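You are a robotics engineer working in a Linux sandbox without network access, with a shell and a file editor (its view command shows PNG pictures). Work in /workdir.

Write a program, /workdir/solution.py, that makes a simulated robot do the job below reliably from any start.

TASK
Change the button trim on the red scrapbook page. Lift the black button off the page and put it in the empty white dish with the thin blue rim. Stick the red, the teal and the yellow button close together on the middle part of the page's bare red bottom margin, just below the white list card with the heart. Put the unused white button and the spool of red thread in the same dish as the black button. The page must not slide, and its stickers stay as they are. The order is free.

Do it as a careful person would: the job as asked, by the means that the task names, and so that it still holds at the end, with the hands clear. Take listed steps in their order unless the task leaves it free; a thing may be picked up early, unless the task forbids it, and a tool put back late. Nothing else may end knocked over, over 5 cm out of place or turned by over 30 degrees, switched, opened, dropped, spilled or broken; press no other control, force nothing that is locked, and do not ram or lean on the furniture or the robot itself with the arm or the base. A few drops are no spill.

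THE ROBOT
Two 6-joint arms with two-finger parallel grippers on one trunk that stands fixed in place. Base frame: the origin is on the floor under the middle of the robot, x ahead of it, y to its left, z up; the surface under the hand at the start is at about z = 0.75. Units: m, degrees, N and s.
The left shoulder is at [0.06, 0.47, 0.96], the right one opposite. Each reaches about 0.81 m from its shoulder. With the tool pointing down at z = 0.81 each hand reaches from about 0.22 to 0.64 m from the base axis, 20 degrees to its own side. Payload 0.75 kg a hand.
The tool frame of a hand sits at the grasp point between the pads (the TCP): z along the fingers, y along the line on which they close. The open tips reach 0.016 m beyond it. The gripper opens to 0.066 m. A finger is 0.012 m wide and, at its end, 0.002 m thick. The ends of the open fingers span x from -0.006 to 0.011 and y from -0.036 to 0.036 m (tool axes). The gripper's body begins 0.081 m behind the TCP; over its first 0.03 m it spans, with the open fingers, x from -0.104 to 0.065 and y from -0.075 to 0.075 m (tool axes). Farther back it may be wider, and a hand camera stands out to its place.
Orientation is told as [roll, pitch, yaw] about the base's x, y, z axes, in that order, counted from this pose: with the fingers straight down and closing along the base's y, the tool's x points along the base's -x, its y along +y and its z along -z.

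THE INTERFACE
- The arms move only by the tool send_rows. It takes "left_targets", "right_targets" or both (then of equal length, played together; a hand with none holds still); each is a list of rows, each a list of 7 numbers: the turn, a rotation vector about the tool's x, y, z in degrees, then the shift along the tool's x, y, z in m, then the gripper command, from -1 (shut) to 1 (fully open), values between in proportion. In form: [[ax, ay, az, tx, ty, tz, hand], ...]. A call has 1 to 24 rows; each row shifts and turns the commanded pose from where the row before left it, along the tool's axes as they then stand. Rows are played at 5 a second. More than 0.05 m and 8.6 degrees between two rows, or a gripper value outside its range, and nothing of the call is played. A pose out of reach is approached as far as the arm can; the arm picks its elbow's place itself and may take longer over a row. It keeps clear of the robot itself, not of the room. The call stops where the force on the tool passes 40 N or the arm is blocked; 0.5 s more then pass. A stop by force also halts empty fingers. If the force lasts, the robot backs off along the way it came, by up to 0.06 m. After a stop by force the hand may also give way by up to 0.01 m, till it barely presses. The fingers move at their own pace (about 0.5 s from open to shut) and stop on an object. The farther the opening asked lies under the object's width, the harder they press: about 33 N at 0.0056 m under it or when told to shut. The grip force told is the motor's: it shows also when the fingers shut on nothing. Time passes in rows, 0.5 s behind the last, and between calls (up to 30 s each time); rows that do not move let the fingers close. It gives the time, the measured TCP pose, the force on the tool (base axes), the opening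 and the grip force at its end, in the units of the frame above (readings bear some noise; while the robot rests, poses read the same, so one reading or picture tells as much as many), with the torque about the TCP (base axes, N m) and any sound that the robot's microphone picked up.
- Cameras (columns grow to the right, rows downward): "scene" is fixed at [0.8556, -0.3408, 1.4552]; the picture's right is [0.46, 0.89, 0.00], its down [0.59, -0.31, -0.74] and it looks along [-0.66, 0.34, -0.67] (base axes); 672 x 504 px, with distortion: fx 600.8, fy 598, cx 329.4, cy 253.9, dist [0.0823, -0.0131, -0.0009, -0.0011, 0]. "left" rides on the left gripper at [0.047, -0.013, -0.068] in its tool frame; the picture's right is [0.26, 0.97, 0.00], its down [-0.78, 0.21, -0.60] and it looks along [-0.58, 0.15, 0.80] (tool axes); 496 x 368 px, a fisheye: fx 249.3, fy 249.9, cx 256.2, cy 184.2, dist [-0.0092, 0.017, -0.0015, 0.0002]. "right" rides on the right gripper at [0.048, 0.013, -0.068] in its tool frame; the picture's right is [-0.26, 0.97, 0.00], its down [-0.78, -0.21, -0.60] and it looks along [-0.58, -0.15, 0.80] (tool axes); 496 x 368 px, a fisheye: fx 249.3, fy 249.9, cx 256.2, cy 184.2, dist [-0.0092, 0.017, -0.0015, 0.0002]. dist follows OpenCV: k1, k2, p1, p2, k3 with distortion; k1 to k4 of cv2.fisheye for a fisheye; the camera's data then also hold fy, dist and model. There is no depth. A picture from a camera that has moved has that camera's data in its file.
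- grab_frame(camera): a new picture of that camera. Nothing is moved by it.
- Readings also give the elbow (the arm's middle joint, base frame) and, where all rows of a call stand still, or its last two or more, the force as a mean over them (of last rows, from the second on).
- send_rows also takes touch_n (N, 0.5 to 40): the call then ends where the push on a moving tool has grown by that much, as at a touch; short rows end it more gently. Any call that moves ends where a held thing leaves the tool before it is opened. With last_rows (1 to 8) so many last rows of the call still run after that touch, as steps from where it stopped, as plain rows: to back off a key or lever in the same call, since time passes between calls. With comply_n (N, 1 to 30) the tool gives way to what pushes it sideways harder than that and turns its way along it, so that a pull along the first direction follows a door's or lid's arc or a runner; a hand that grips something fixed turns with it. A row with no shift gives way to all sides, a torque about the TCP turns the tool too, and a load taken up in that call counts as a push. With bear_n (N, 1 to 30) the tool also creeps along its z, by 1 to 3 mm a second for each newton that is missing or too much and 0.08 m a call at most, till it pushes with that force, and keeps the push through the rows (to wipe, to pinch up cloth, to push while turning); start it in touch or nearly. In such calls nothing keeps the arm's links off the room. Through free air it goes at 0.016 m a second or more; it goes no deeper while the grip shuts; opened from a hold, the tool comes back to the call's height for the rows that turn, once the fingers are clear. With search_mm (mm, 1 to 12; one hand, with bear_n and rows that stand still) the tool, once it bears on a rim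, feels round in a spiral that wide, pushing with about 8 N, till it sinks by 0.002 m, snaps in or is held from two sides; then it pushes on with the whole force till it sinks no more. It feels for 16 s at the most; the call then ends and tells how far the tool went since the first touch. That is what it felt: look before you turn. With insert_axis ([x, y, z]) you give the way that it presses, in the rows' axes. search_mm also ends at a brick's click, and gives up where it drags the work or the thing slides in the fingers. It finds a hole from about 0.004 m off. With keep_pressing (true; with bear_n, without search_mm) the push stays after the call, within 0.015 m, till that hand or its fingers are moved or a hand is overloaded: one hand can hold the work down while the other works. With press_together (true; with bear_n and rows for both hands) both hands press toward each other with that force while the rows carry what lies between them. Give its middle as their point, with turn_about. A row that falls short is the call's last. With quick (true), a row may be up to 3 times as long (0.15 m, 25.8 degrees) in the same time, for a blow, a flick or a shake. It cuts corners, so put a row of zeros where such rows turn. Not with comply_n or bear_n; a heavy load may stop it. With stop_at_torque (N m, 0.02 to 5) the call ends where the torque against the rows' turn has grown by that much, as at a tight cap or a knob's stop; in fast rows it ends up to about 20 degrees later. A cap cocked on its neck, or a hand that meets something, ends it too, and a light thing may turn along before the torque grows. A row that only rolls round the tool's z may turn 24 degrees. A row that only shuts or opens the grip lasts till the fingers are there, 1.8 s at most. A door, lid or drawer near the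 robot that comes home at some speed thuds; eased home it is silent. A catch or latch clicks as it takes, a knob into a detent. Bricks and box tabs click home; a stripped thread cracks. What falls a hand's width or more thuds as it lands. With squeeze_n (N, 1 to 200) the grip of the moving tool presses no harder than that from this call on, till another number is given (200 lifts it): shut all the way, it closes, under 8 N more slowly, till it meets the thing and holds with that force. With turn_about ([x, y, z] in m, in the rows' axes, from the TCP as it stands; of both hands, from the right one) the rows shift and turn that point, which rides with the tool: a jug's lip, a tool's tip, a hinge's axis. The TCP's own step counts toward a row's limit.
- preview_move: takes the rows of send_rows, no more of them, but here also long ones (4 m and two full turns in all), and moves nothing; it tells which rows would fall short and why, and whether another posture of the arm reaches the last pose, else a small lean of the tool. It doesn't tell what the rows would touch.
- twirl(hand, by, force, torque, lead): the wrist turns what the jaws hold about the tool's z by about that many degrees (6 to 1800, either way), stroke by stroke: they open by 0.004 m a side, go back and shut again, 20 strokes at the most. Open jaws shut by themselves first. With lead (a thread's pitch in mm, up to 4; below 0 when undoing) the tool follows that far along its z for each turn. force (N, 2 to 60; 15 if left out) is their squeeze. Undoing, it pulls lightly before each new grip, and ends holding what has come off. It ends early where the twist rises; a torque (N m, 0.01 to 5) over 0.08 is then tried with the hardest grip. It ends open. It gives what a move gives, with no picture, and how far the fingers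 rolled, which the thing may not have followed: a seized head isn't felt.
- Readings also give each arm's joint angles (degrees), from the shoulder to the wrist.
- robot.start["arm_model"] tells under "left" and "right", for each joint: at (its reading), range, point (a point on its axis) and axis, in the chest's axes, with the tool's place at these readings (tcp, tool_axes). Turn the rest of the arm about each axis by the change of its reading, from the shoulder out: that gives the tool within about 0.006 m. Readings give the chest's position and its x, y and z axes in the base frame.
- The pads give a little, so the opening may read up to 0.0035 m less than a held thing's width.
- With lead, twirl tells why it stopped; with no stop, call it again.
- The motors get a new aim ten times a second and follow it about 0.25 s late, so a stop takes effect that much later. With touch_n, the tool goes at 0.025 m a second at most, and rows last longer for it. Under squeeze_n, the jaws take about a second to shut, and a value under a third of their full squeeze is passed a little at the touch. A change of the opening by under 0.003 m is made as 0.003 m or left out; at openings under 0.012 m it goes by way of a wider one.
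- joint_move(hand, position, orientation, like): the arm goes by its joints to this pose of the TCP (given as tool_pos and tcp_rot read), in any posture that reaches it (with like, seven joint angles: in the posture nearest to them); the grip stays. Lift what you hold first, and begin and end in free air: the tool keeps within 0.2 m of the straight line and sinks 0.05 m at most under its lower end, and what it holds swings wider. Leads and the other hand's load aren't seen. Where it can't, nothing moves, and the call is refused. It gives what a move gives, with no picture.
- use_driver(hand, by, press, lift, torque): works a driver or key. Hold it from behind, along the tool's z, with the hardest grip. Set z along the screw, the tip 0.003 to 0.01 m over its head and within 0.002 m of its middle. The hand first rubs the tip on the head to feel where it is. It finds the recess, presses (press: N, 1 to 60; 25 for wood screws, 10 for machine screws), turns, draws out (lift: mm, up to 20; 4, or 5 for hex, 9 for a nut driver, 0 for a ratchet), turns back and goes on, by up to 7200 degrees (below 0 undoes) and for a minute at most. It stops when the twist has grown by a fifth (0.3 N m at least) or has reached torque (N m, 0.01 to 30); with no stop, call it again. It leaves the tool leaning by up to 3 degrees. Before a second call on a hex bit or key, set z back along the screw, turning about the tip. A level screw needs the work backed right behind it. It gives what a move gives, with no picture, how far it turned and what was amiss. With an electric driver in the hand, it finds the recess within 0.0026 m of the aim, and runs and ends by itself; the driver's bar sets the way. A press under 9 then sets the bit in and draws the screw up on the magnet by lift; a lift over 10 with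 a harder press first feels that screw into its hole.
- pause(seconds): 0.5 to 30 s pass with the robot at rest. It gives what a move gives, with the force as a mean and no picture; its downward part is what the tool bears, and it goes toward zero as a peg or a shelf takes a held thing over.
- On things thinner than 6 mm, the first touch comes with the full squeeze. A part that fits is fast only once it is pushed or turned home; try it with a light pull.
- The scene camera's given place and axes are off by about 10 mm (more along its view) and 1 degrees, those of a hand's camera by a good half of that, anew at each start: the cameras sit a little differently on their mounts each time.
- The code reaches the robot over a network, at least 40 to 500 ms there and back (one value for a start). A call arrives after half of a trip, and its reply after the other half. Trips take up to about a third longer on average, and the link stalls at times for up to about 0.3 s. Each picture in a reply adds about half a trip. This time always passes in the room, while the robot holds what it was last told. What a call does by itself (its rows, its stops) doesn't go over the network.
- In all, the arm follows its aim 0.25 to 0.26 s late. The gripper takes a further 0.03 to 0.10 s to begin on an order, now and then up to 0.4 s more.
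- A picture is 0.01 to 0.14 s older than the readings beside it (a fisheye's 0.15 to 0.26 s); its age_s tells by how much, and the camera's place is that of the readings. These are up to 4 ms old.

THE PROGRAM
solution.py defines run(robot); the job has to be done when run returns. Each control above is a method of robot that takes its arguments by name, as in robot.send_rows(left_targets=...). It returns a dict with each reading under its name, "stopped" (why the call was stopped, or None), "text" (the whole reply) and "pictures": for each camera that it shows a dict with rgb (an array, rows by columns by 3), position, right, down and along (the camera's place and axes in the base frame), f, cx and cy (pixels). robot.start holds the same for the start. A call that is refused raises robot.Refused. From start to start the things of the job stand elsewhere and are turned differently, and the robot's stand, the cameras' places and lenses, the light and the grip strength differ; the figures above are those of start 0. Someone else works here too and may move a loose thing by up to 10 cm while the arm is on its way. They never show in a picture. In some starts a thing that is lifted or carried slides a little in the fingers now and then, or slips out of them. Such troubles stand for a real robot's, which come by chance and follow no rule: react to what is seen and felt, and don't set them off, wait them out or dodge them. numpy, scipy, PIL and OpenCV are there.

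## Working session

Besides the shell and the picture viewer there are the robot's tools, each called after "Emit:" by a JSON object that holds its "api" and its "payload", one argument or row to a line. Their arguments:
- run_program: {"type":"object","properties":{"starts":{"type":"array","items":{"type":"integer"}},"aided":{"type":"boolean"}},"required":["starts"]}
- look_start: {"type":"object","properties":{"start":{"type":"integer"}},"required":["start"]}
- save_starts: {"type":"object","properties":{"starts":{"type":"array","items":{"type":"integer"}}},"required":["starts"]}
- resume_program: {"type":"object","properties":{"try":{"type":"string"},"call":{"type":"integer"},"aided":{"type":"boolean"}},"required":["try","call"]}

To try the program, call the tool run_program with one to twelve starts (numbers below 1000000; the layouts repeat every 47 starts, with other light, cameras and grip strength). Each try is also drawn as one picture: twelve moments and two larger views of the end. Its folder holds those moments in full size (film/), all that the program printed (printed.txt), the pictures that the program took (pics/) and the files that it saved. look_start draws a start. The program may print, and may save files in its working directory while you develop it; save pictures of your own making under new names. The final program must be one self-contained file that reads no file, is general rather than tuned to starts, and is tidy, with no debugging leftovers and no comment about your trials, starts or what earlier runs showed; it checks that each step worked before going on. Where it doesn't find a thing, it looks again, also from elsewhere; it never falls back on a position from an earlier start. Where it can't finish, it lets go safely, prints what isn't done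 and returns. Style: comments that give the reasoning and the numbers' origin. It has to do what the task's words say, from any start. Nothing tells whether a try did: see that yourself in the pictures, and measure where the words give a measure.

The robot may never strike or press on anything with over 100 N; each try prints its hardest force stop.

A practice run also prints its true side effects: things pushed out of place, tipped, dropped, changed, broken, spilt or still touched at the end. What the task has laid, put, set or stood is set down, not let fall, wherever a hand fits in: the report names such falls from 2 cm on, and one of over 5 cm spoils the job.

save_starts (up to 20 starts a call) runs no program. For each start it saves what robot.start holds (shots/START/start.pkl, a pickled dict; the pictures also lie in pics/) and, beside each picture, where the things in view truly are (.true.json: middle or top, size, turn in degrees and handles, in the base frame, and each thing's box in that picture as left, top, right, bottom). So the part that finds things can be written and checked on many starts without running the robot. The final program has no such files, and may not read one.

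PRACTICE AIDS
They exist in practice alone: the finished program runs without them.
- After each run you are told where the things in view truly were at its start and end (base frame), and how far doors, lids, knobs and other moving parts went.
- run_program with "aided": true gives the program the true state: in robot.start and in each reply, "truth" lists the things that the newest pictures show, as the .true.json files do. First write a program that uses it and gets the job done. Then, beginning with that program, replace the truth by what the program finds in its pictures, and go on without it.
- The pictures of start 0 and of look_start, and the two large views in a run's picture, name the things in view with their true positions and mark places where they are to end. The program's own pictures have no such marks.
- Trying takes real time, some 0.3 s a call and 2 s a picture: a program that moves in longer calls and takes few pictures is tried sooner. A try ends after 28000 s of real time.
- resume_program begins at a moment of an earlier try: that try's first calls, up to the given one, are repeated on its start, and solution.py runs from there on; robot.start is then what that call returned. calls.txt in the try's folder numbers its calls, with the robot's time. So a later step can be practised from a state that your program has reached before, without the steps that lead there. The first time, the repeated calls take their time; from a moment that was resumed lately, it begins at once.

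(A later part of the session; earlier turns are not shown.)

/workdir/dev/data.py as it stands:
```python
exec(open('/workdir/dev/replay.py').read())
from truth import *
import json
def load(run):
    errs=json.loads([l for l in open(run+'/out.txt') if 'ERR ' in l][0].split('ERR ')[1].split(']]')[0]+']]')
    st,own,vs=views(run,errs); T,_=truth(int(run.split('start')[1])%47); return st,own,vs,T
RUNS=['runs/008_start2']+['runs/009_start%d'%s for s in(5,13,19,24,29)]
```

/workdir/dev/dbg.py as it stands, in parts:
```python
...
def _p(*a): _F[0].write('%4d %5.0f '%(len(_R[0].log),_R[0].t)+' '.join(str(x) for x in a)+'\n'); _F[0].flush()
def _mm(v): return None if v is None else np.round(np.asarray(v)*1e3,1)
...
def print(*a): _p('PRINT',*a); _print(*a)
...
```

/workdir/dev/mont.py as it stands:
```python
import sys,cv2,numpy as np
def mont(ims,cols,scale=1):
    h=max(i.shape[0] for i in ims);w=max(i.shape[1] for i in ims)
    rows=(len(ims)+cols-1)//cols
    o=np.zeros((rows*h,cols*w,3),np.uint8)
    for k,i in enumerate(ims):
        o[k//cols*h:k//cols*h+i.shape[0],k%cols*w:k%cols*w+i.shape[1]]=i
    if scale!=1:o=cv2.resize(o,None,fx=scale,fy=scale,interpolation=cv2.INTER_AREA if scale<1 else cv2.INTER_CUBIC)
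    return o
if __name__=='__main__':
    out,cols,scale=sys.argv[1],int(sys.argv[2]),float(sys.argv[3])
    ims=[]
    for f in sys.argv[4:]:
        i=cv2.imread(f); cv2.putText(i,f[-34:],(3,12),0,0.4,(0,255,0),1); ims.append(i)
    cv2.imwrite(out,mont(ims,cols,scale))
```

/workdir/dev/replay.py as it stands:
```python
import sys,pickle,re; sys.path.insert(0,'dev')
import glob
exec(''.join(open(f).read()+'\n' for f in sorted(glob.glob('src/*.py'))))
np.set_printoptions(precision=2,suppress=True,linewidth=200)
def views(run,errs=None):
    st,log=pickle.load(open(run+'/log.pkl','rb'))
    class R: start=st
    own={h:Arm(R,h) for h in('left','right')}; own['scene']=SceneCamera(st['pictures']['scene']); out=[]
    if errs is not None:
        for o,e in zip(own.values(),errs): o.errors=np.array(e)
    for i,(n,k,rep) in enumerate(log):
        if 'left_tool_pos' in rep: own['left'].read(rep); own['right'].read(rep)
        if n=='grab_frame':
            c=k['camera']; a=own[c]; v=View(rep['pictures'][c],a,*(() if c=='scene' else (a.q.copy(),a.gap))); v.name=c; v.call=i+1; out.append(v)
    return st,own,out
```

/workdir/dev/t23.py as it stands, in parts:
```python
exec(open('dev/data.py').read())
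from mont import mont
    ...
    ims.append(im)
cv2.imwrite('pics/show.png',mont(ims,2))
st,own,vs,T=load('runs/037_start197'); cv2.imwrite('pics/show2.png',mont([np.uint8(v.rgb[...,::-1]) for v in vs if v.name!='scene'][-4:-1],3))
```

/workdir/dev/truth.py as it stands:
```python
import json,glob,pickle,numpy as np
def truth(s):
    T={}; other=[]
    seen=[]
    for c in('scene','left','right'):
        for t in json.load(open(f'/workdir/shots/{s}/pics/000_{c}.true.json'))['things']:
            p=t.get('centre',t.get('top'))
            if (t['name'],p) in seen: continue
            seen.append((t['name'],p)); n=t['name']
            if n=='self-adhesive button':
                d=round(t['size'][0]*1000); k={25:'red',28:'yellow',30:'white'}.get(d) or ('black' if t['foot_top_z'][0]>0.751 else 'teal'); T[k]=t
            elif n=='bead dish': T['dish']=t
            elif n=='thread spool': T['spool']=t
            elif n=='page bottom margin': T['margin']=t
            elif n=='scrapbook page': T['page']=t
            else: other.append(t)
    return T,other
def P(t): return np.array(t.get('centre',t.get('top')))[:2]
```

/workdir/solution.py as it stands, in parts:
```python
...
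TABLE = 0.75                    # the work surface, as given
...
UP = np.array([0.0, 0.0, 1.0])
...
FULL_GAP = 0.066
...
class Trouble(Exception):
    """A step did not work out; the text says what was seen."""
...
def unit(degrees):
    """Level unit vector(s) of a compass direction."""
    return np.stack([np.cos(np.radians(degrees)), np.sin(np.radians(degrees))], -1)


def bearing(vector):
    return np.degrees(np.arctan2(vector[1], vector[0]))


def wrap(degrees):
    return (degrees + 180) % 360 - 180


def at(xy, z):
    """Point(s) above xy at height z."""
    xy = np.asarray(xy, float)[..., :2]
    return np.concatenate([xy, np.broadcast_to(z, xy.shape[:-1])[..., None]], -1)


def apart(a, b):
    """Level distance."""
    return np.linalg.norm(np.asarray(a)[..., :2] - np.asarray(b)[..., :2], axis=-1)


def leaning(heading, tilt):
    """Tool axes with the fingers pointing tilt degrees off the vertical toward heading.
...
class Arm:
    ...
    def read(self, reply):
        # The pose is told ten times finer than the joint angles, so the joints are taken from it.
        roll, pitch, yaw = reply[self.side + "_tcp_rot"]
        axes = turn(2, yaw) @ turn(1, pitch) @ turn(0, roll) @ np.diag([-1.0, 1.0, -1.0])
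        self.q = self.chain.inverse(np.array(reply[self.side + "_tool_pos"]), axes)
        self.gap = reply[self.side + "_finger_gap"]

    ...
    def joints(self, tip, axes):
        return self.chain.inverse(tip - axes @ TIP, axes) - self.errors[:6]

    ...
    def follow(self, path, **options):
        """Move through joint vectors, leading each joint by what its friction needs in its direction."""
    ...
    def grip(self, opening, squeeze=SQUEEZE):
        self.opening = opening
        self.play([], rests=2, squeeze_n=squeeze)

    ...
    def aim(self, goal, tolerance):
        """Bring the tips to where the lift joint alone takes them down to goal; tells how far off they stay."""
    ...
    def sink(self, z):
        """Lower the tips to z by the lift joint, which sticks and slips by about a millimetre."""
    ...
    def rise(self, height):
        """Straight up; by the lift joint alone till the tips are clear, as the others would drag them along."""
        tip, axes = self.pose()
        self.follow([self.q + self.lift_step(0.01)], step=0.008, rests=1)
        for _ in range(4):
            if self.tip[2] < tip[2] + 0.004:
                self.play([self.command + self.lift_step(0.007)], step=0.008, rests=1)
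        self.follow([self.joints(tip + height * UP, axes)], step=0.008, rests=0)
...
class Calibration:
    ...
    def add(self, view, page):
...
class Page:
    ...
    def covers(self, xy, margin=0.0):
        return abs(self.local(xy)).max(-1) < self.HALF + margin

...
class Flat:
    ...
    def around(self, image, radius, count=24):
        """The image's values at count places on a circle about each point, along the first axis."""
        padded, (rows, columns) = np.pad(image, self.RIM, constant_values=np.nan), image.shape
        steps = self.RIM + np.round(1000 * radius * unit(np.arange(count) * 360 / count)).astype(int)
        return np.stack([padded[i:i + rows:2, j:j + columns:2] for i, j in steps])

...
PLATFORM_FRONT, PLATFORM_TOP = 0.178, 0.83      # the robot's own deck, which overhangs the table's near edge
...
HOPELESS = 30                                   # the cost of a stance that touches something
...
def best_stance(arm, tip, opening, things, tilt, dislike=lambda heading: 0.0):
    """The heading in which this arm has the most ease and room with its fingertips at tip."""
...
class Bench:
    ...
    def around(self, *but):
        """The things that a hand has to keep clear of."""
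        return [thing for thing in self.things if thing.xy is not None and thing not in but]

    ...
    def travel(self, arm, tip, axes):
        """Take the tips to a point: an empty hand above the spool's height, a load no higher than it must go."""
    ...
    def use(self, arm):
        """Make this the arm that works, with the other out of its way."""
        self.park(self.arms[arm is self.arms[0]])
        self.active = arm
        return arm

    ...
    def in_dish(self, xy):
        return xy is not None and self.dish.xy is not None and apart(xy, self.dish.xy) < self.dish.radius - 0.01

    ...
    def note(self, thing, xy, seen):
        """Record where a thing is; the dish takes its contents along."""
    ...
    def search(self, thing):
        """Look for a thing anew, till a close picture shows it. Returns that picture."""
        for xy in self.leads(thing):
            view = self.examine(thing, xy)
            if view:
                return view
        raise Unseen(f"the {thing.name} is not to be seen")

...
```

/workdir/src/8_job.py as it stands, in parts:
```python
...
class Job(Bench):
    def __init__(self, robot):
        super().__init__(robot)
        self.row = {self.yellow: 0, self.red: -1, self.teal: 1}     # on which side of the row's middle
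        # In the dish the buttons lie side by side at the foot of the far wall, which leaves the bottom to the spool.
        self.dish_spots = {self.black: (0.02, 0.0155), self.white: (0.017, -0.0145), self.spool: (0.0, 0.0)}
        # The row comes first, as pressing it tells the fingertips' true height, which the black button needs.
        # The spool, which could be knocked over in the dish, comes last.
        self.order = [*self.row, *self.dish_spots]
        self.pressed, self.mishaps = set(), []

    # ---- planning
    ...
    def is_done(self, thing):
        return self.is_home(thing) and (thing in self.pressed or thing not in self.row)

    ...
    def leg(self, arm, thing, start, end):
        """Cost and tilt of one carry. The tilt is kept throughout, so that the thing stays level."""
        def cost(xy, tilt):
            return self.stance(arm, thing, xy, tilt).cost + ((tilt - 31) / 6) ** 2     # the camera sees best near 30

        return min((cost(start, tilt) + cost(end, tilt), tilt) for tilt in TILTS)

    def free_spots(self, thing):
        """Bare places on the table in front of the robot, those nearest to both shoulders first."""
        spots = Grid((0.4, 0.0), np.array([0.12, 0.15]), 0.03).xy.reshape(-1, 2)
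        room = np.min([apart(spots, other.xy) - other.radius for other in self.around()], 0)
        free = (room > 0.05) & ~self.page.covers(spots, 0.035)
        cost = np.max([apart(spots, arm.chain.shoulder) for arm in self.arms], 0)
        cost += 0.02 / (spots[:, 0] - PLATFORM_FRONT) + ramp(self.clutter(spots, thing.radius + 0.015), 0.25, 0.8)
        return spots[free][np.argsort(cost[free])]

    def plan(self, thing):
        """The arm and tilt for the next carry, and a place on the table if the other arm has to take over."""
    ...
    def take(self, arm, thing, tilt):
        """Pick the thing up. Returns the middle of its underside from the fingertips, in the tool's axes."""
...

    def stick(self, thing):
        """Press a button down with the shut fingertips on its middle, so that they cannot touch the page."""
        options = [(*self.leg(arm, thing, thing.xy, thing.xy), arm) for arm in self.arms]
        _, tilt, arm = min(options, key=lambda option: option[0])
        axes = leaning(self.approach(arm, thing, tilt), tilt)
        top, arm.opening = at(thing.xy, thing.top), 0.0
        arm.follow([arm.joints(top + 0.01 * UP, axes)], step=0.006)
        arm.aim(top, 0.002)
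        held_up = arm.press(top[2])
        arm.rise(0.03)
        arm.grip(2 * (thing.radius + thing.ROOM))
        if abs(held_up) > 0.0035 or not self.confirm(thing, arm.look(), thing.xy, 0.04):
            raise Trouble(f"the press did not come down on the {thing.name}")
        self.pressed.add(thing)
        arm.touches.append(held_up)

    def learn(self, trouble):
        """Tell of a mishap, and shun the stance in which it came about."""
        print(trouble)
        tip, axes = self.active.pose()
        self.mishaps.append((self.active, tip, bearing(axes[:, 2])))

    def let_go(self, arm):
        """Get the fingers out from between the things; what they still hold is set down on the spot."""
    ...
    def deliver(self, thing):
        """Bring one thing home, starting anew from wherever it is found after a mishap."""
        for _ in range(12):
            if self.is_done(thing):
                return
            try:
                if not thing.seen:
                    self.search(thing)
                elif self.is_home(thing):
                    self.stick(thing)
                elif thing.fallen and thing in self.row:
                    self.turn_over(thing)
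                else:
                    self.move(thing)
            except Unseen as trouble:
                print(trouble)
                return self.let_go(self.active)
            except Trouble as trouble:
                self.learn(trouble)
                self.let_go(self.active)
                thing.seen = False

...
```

```bash
cd /workdir && python - <<'E'
def edit(p,pairs):
    s=open(p).read()
    for a,b in pairs:
        assert s.count(a)==1,a
        s=s.replace(a,b)
    open(p,'w').write(s)
edit('src/8_job.py',[('''        self.pressed, self.mishaps = set(), []
''','''        self.pressed, self.mishaps, self.dish_pushed = set(), [], np.zeros(2)
'''),('''    def free_spots(self, thing):
''','''    def hemmed_in(self, thing):
        """Whether it has come to lie so close beside the dish that no hand has room to take it."""
        if self.dish.xy is None or self.in_dish(thing.xy):
            return False
        return (apart(thing.xy, self.dish.xy) < self.dish.radius + thing.radius + 0.01
                and min(self.leg(arm, thing, thing.xy, thing.xy)[0] for arm in self.arms) > HOPELESS)

    def free_spots(self, thing):
'''),('''    def stick(self, thing):
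''','''    def push_dish(self, thing):
        """Push the dish's rim with the shut fingers, 25 mm away from a thing; in all it must stay within 5 cm."""
        dish, tilt, options = self.dish, 28, []
        for arm, aside in itertools.product(self.arms, (0, -25, 25, -50, 50)):
            way = bearing(dish.xy - thing.xy) + aside
            shift, goal = 0.025 * unit(way), dish.xy + 0.025 * unit(way)
            if (apart(self.dish_pushed, -shift) > 0.04 or self.page.covers(goal, dish.radius - 0.01)
                    or goal[0] < PLATFORM_FRONT + dish.radius + 0.015
                    or any(apart(goal, other.xy) < dish.radius + other.radius
                           for other in self.around(dish, thing) if not self.in_dish(other.xy))):
                continue
            # The tips pass over a button and under the rim. The fingers' sloping underside would tip the dish.
            tip = at(dish.xy - (dish.radius + 0.02) * unit(way), TABLE + 0.014)
            stance = best_stance(arm, tip, 0.0, self.around(), tilt,
                                 lambda heading, way=way: HOPELESS * (abs(wrap(heading - way)) > 100))
            options.append((stance.cost + abs(aside) / 25, stance.heading, arm, tip, shift))
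        cost, heading, arm, tip, shift = min(options, key=lambda option: option[0], default=(np.inf,) * 5)
        if cost > HOPELESS:
            raise Trouble(f"there is no room to push the dish off the {thing.name}")
        self.use(arm).opening, axes = 0.0, leaning(heading, tilt)
        self.travel(arm, tip + 0.02 * UP, axes)
        arm.aim(tip, 0.004)
        arm.sink(tip[2])
        self.dish_pushed += shift
        self.note(dish, dish.xy + shift, seen=False)
        # The first 15 mm of the stroke are free; afterwards the fingers come back from under the rim.
        arm.follow([arm.joints(tip + at(part * shift, 0.0), axes) for part in (0.4, 0.8, 1.2, 1.6, 1.0)], step=0.004)
        arm.rise(0.04)
        thing.seen = False
        self.search(dish)

    def stick(self, thing):
'''),('''                elif thing.fallen and thing in self.row:
''','''                elif self.hemmed_in(thing):
                    self.push_dish(thing)
                elif thing.fallen and thing in self.row:
''')])
E
cat > dev/exp9.py <<'E'

# ---- experiment: let each thing fall at the dish's rim first
_deliver=Job.deliver; _dropped=set()
def _truth(j,label):
    rep=j.robot.grab_frame(camera=j.active.side); T=rep.get('truth',[]); T=T['things'] if isinstance(T,dict) else T
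    d=[t for t in T if t['name']=='bead dish']; d=np.array(d[0]['centre']) if d else at(j.dish.xy,0)
    _p('TRUTH',label,'dish',_mm(d),[(t['name'][:6],round(t['size'][0]*1e3),round(float(apart(t['centre'],d))*1e3),round(t['centre'][2]*1e3)) for t in T if t['name'] in('self-adhesive button','thread spool') and apart(t['centre'],d)<0.12])
def deliver(self,thing):
    if thing not in _dropped:
        _dropped.add(thing); rng=np.random.default_rng(int(abs(self.dish.xy[0])*1e6)+len(_dropped))
        try:
            if not thing.seen: self.search(thing)
            arm,tilt,spot=self.plan(thing); hold=self.take(arm,thing,tilt)
            for k in range(30):
                r,a=rng.uniform(0.042,0.066),rng.uniform(0,360); xy=self.dish.xy+r*unit(a); tip=at(xy,TABLE+0.04+thing.GRIP_HEIGHT)
                st=best_stance(arm,tip,0.04,self.around(thing),tilt)
                if st.cost<8: break
            axes=leaning(st.heading,tilt); self.travel(arm,tip,axes); arm.load=None; arm.grip(FULL_GAP); _p('DROP',thing.name,'r %.0f a %.0f'%(apart(arm.tip,self.dish.xy)*1e3,a))
            self.note(thing,arm.tip[:2],seen=False); arm.rise(0.05); _truth(self,thing.name)
        except Trouble as t:
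            self.learn(t); self.let_go(self.active); thing.seen=False
    _deliver(self,thing); _p('DELIVERED',thing.name,self.is_done(thing))
Job.deliver=deliver
_push=Job.push_dish
def push_dish(self,thing):
    a=self.dish.xy; _push(self,thing); _p('PUSHED for',thing.name,_mm(self.dish.xy-a),'planned',_mm(self.dish_pushed)); _truth(self,'pushed')
Job.push_dish=push_dish
E
cat src/*.py dev/exp9.py dev/dbg.py > solution.py; python -c "import ast;ast.parse(open('solution.py').read())"; awk 'length>120' src/*.py; python - <<'E'
import json; print(json.load(open('/workdir/shots/0/pics/000_left.true.json'))['things'][:3])
E
```

```text
[{'name': 'self-adhesive button', 'centre': [0.571, 0.025, 0.754], 'size': [0.023, 0.023, 0.005], 'yaw': -70.0, 'tilt': 0, 'foot_top_z': [0.752, 0.757]}, {'name': 'bead dish', 'centre': [0.249, -0.06, 0.762], 'size': [0.11, 0.11, 0.024], 'yaw': 92.0, 'tilt': 0, 'foot_top_z': [0.75, 0.774], 'box': [48, -75, 160, 35]}, {'name': 'self-adhesive button', 'centre': [0.227, 0.207, 0.753], 'size': [0.025, 0.025, 0.006], 'yaw': -95.0, 'tilt': 0, 'foot_top_z': [0.75, 0.755], 'box': [291, -14, 312, 5]}]
```

Emit:
{"api": "run_program", "payload": {
  "starts": [171,145],
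  "aided": true
}}

```text
start 171: the program ran to its end; ended at 1267 s after 620 calls; force stops 0; side effects: none; picture: runs/038_start171/film.png
truly, at the start (base frame, m): self-adhesive button middle [0.571, 0.125, 0.754], turned -70.0 degrees; bead dish middle [0.391, 0.065, 0.762], turned -120.0 degrees; self-adhesive button middle [0.226, 0.318, 0.753], turned -103.0 degrees; page bottom margin top [0.518, 0.105, 0.75], turned -95.0 degrees; self-adhesive button middle [0.307, 0.296, 0.753], turned 178.0 degrees; self-adhesive button middle [0.39, -0.058, 0.753], turned 177.0 degrees; self-adhesive button middle [0.379, -0.143, 0.753], turned -116.0 degrees; thread spool middle [0.253, -0.166, 0.771], turned -143.0 degrees; short piece of twine middle [0.591, 0.137, 0.753]; film strip paper middle [0.543, 0.39, 0.75], its own corners [[0.516, 0.398, 0.75], [0.527, 0.366, 0.75], [0.57, 0.381, 0.75], [0.56, 0.414, 0.75]], 100% lying open; paper camera middle [0.543, 0.412, 0.752], its own corners [[0.525, 0.434, 0.752], [0.514, 0.408, 0.752], [0.561, 0.39, 0.752], [0.572, 0.415, 0.753]], 100% lying open; black paper offcut middle [0.516, 0.436, 0.75], its own corners [[0.475, 0.443, 0.75], [0.508, 0.401, 0.75], [0.554, 0.425, 0.75], [0.526, 0.477, 0.75]], 100% lying open; heart sticker middle [0.603, 0.1, 0.752], turned -90.0 degrees; ticket booth sticker middle [0.633, -0.031, 0.756], turned -90.0 degrees; paper pennant middle [0.546, 0.417, 0.752], its own corners [[0.533, 0.417, 0.752], [0.533, 0.415, 0.752], [0.563, 0.405, 0.753], [0.554, 0.431, 0.752]], 100% lying open; long piece of twine middle [0.628, 0.02, 0.755]
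truly, at the end (base frame, m): self-adhesive button middle [0.371, 0.071, 0.76], turned -170.0 degrees; bead dish middle [0.391, 0.065, 0.762], turned -120.0 degrees; self-adhesive button middle [0.521, 0.138, 0.753], turned -61.0 degrees; page bottom margin top [0.518, 0.106, 0.75], turned -95.0 degrees; self-adhesive button middle [0.517, 0.078, 0.753], turned -145.0 degrees; self-adhesive button middle [0.522, 0.107, 0.753], turned 68.0 degrees; self-adhesive button middle [0.422, 0.011, 0.765], turned -166.0 degrees; thread spool middle [0.402, 0.065, 0.779], turned 176.0 degrees; paper camera middle [0.543, 0.412, 0.752], its own corners [[0.525, 0.434, 0.752], [0.514, 0.408, 0.752], [0.561, 0.39, 0.752], [0.572, 0.415, 0.753]], 100% lying open; paper clock face middle [0.545, 0.416, 0.751], its own corners [[0.531, 0.43, 0.751], [0.531, 0.401, 0.751], [0.56, 0.402, 0.752], [0.56, 0.431, 0.752]], 100% lying open; film strip paper middle [0.543, 0.39, 0.75], its own corners [[0.516, 0.398, 0.75], [0.527, 0.366, 0.75], [0.57, 0.381, 0.75], [0.56, 0.414, 0.75]], 100% lying open; paper pennant middle [0.546, 0.417, 0.752], its own corners [[0.533, 0.417, 0.752], [0.533, 0.415, 0.752], [0.563, 0.405, 0.753], [0.554, 0.431, 0.752]], 100% lying open; card strip middle [0.53, -0.515, 0.75], turned -93.0 degrees; sheet of clear wrapping film middle [0.567, 0.456, 0.751], its own corners [[0.518, 0.533, 0.75], [0.498, 0.394, 0.75], [0.616, 0.375, 0.752], [0.634, 0.52, 0.753]], 100% lying open; backing card middle [0.569, 0.452, 0.752], its own corners [[0.522, 0.523, 0.751], [0.508, 0.396, 0.751], [0.614, 0.38, 0.753], [0.631, 0.511, 0.754]], 100% lying open; round paper tag middle [0.577, 0.429, 0.753], its own corners [[0.557, 0.448, 0.752], [0.557, 0.408, 0.753], [0.597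, 0.41, 0.754], [0.597, 0.451, 0.753]], 100% lying open
truly, parts that move: punch lever turns from -14 (shut) to 0 (open) degrees: -14 at the start, -14 to -14 on the way, -14 at the end
the white button is not to be seen
the white button is not to be seen
the white button is not to be seen
Not done: white button.

start 145: the program ran to its end; ended at 1902 s after 1084 calls; force stops 0; side effects: thread spool was let fall 3 cm into its place; picture: runs/038_start145/film.png
truly, at the start (base frame, m): self-adhesive button middle [0.571, 0.025, 0.754], turned -70.0 degrees; bead dish middle [0.335, -0.002, 0.762], turned 27.0 degrees; self-adhesive button middle [0.318, 0.192, 0.753], turned 101.0 degrees; page bottom margin top [0.518, 0.004, 0.75], turned -95.0 degrees; self-adhesive button middle [0.43, 0.202, 0.753], turned 39.0 degrees; self-adhesive button middle [0.41, -0.113, 0.753], turned -58.0 degrees; self-adhesive button middle [0.401, -0.22, 0.753], turned 113.0 degrees; thread spool middle [0.344, -0.284, 0.771], turned -115.0 degrees; short piece of twine middle [0.591, 0.037, 0.753]; film strip paper middle [0.543, 0.29, 0.75], its own corners [[0.516, 0.298, 0.75], [0.527, 0.266, 0.75], [0.57, 0.281, 0.75], [0.56, 0.313, 0.75]], 100% lying open; heart sticker middle [0.603, 0.0, 0.752], turned -90.0 degrees; paper camera middle [0.543, 0.312, 0.752], its own corners [[0.525, 0.334, 0.752], [0.514, 0.308, 0.752], [0.561, 0.289, 0.752], [0.572, 0.315, 0.753]], 100% lying open; black paper offcut middle [0.516, 0.336, 0.75], its own corners [[0.475, 0.342, 0.75], [0.508, 0.301, 0.75], [0.554, 0.325, 0.75], [0.526, 0.377, 0.75]], 100% lying open; paper pennant middle [0.546, 0.317, 0.752], its own corners [[0.533, 0.317, 0.752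], [0.533, 0.315, 0.752], [0.564, 0.305, 0.753], [0.554, 0.331, 0.752]], 100% lying open; paper film frame middle [0.582, 0.306, 0.753], its own corners [[0.567, 0.311, 0.752], [0.571, 0.294, 0.752], [0.596, 0.301, 0.753], [0.592, 0.319, 0.753]], 100% lying open; brown tape roll middle [0.637, 0.236, 0.753], turned -90.0 degrees
truly, at the end (base frame, m): self-adhesive button middle [0.323, 0.018, 0.76], turned -150.0 degrees; bead dish middle [0.335, -0.002, 0.762], turned 27.0 degrees; self-adhesive button middle [0.521, 0.034, 0.753], turned 140.0 degrees; page bottom margin top [0.516, 0.003, 0.75], turned -95.0 degrees; self-adhesive button middle [0.514, -0.026, 0.753], turned 169.0 degrees; self-adhesive button middle [0.518, 0.004, 0.753], turned -135.0 degrees; self-adhesive button middle [0.35, 0.0, 0.761], turned 176.0 degrees; thread spool middle [0.339, -0.015, 0.772], turned -121.0 degrees; paper word strip middle [0.51, 0.364, 0.751], its own corners [[0.508, 0.378, 0.751], [0.507, 0.35, 0.751], [0.512, 0.349, 0.751], [0.513, 0.378, 0.751]], 100% lying open; paper label middle [0.519, 0.358, 0.752], its own corners [[0.519, 0.372, 0.752], [0.514, 0.345, 0.752], [0.519, 0.343, 0.752], [0.524, 0.371, 0.752]], 100% lying open; black paper offcut middle [0.516, 0.336, 0.75], its own corners [[0.475, 0.342, 0.75], [0.508, 0.301, 0.75], [0.554, 0.325, 0.75], [0.526, 0.377, 0.75]], 100% lying open; starry paper card middle [0.538, 0.376, 0.751], its own corners [[0.517, 0.411, 0.751], [0.513, 0.336, 0.751], [0.56, 0.341, 0.752], [0.562, 0.416, 0.752]], 100% lying open; white tape roll middle [0.545, 0.368, 0.757], turned -90.0 degrees; seat ticket middle [0.542, 0.361, 0.752], its own corners [[0.53, 0.383, 0.752], [0.536, 0.336, 0.752], [0.552, 0.339, 0.752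], [0.551, 0.386, 0.752]], 100% lying open; paper ticket middle [0.545, 0.369, 0.752], its own corners [[0.526, 0.377, 0.752], [0.545, 0.347, 0.752], [0.564, 0.36, 0.753], [0.544, 0.39, 0.752]], 100% lying open; paper camera middle [0.543, 0.312, 0.752], its own corners [[0.525, 0.334, 0.752], [0.514, 0.308, 0.752], [0.561, 0.289, 0.752], [0.572, 0.315, 0.753]], 100% lying open
the teal button is not to be seen
the black button is not where it seemed to be
the black button does not show between the fingers
the black button is not where it seemed to be
the fingers do not come down squarely beside the black button
the fingers do not come down squarely beside the black button
the fingers do not come down squarely beside the black button
the fingers do not come down squarely beside the black button
the teal button has been moved
The job is done.
```

```bash
cd /workdir; for r in runs/038_start171 runs/038_start145; do echo $r; grep -E "DROP|TRUTH|PUSHED|DELIV|PRINT|TURNED" $r/out.txt | cut -c1-200; done
```

```text
runs/038_start171
  54   128 DROP yellow button r 55 a 252
  57   132 TRUTH yellow button dish [391.  65. 762.] [('self-a', 28, 78, 753)]
  95   206 TURNED yellow button (fallen was True)
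 139   287 DELIVERED yellow button True
 154   319 DROP red button r 46 a 101
 158   324 TRUTH red button dish [391.  65. 762.] [('self-a', 25, 18, 761)]
 196   384 DELIVERED red button True
 221   431 DROP teal button r 47 a 89
 224   434 TRUTH teal button dish [391.  65. 762.] [('self-a', 23, 20, 761)]
 259   489 DELIVERED teal button True
 293   564 DROP black button r 42 a 167
 296   568 TRUTH black button dish [391.  65. 762.] [('self-a', 23, 21, 760)]
 298   570 DELIVERED black button True
 317   608 DROP white button r 53 a 298
 321   613 TRUTH white button dish [391.  65. 762.] [('self-a', 23, 21, 760), ('self-a', 30, 62, 765)]
 360   694 PRINT the white button is not to be seen
 360   694 DELIVERED white button False
 374   725 DROP spool r 59 a 220
 378   731 TRUTH spool dish [391.  65. 762.] [('self-a', 23, 21, 760), ('self-a', 30, 62, 765), ('thread', 28, 75, 771)]
 406   783 DELIVERED spool True
 449   883 DELIVERED yellow button True
 449   883 DELIVERED red button True
 449   883 DELIVERED teal button True
 449   883 DELIVERED black button True
 493   977 PRINT the white button is not to be seen
 493   977 DELIVERED white button False
 493   977 DELIVERED spool True
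 537  1080 DELIVERED yellow button True
 537  1080 DELIVERED red button True
 537  1080 DELIVERED teal button True
 537  1080 DELIVERED black button True
 575  1158 PRINT the white button is not to be seen
 575  1158 DELIVERED white button False
 575  1158 DELIVERED spool True
 620  1267 PRINT Not done: white button.
runs/038_start145
  50   113 DROP yellow button r 56 a 42
  53   116 TRUTH yellow button dish [335.  -2. 762.] [('self-a', 28, 81, 753)]
  86   181 TURNED yellow button (fallen was True)
 124   240 DELIVERED yellow button True
 141   270 DROP red button r 50 a 236
 145   275 TRUTH red button dish [335.  -2. 762.] [('self-a', 25, 15, 761)]
 185   331 DELIVERED red button True
 199   355 DROP teal button r 64 a 153
 202   359 TRUTH teal button dish [335.  -2. 762.] [('self-a', 23, 83, 753)]
 229   410 TURNED teal button (fallen was True)
 274   492 PRINT the teal button is not to be seen
 274   492 DELIVERED teal button False
 280   518 PRINT the black button is not where it seemed to be
 305   583 PRINT the black button does not show between the fingers
 319   628 PRINT the black button is not where it seemed to be
 446   839 PRINT the fingers do not come down squarely beside the black button
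 570  1040 PRINT the fingers do not come down squarely beside the black button
 696  1243 PRINT the fingers do not come down squarely beside the black button
 823  1448 PRINT the fingers do not come down squarely beside the black button
 825  1451 DELIVERED black button False
 844  1494 DROP white button r 61 a 354
 847  1498 TRUTH white button dish [335.  -2. 762.] [('self-a', 30, 83, 753)]
 879  1558 DELIVERED white button True
 895  1588 DROP spool r 49 a 347
 898  1592 TRUTH spool dish [335.  -2. 762.] [('self-a', 30, 15, 761), ('thread', 28, 10, 772)]
 902  1598 DELIVERED spool True
 915  1620 DELIVERED yellow button True
 915  1620 DELIVERED red button True
 950  1684 PRINT the teal button has been moved
1015  1774 DELIVERED teal button True
1077  1886 DELIVERED black button True
1077  1886 DELIVERED white button True
1077  1886 DELIVERED spool True
1084  1902 PRINT The job is done.
```

```bash
cd /workdir && awk '$1>=204 && $1<=240' runs/038_start145/out.txt | grep -v -E "locate (dish|spool)" | cut -c1-120 | head -30; python - <<'E'
exec(open('dev/data.py').read())
from mont import mont
ims=[]
st,own,vs,T=load('runs/038_start145')
for v in [v for v in vs if 215<=v.call<=238 and v.name!='scene'][:3]+[v for v in vs if 275<=v.call<=330 and v.name!='scene'][:3]:
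    im=np.uint8(255*(v.rgb[...,::-1]/255)**0.7).copy(); cv2.putText(im,'%d %s'%(v.call,v.name),(5,15),0,0.5,(0,255,0),1); ims.append(im)
st,own,vs,T=load('runs/038_start171')
for v in [v for v in vs if 321<=v.call<=330 and v.name!='scene'][:3]:
    im=np.uint8(v.rgb[...,::-1]).copy(); cv2.putText(im,'%d %s'%(v.call,v.name),(5,15),0,0.5,(0,255,0),1); ims.append(im)
cv2.imwrite('pics/show.png',mont(ims,3))
E
```

```text
 204   362   locate teal button [271.6  29.6] 0.22 n1
 204   362   centre teal button dNone
 204   362   locate teal button [267.6  37.6] 0.90 n1
 206   365   locate teal button [266.   38.8] 0.93 n1
 211   373   aim miss 0.5 h 11.5 q [-55.  45. 101. -76.  30. -60.]
 213   376   sink -0.7 tip [265.8  37.7 751.8]
 215   379   grip 0.0 -> 21.1 tip [265.6  37.6 751.9]
 217   382 TOOK teal button hold [-1.1  0.1  1.6]
 220   392   aim miss 0.3 h 14.7 q [-42.  28.  68. -73.  35. 104.]
 224   402   sink -0.5 tip [461.3 -11.9 761.4]
 225   403   grip 0.0 -> 21.7 tip [461.3 -12.1 761.4]
 227   406   grip 35.0 -> 34.1 tip [456.2   6.9 758.2]
 229   410 TURNED teal button (fallen was True)
 232   419   locate teal button [520.5 -65.5] 0.00 n1
 232   419   locate teal button [496.5   6.5] 0.09 n1
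 232   419   centre teal button dNone
 234   422   locate teal button [578.5 -49.5] 0.00 n1
 234   422   locate teal button [474.5  72.5] 0.38 n1
 234   422   centre teal button dNone
 236   427   locate teal button [ 322.5 -137.5] 0.00 n1
 236   427   locate teal button [444.5 -43.5] 0.29 n1
 236   427   centre teal button dNone
 237   427   locate teal button [654.5 -65.5] 0.06 n1
 237   427   locate teal button [400.5 108.5] 0.33 n1
 240   432   locate teal button [654.5 -65.5] 0.06 n2
 240   432   locate teal button [368.5 308.5] 0.40 n2
```

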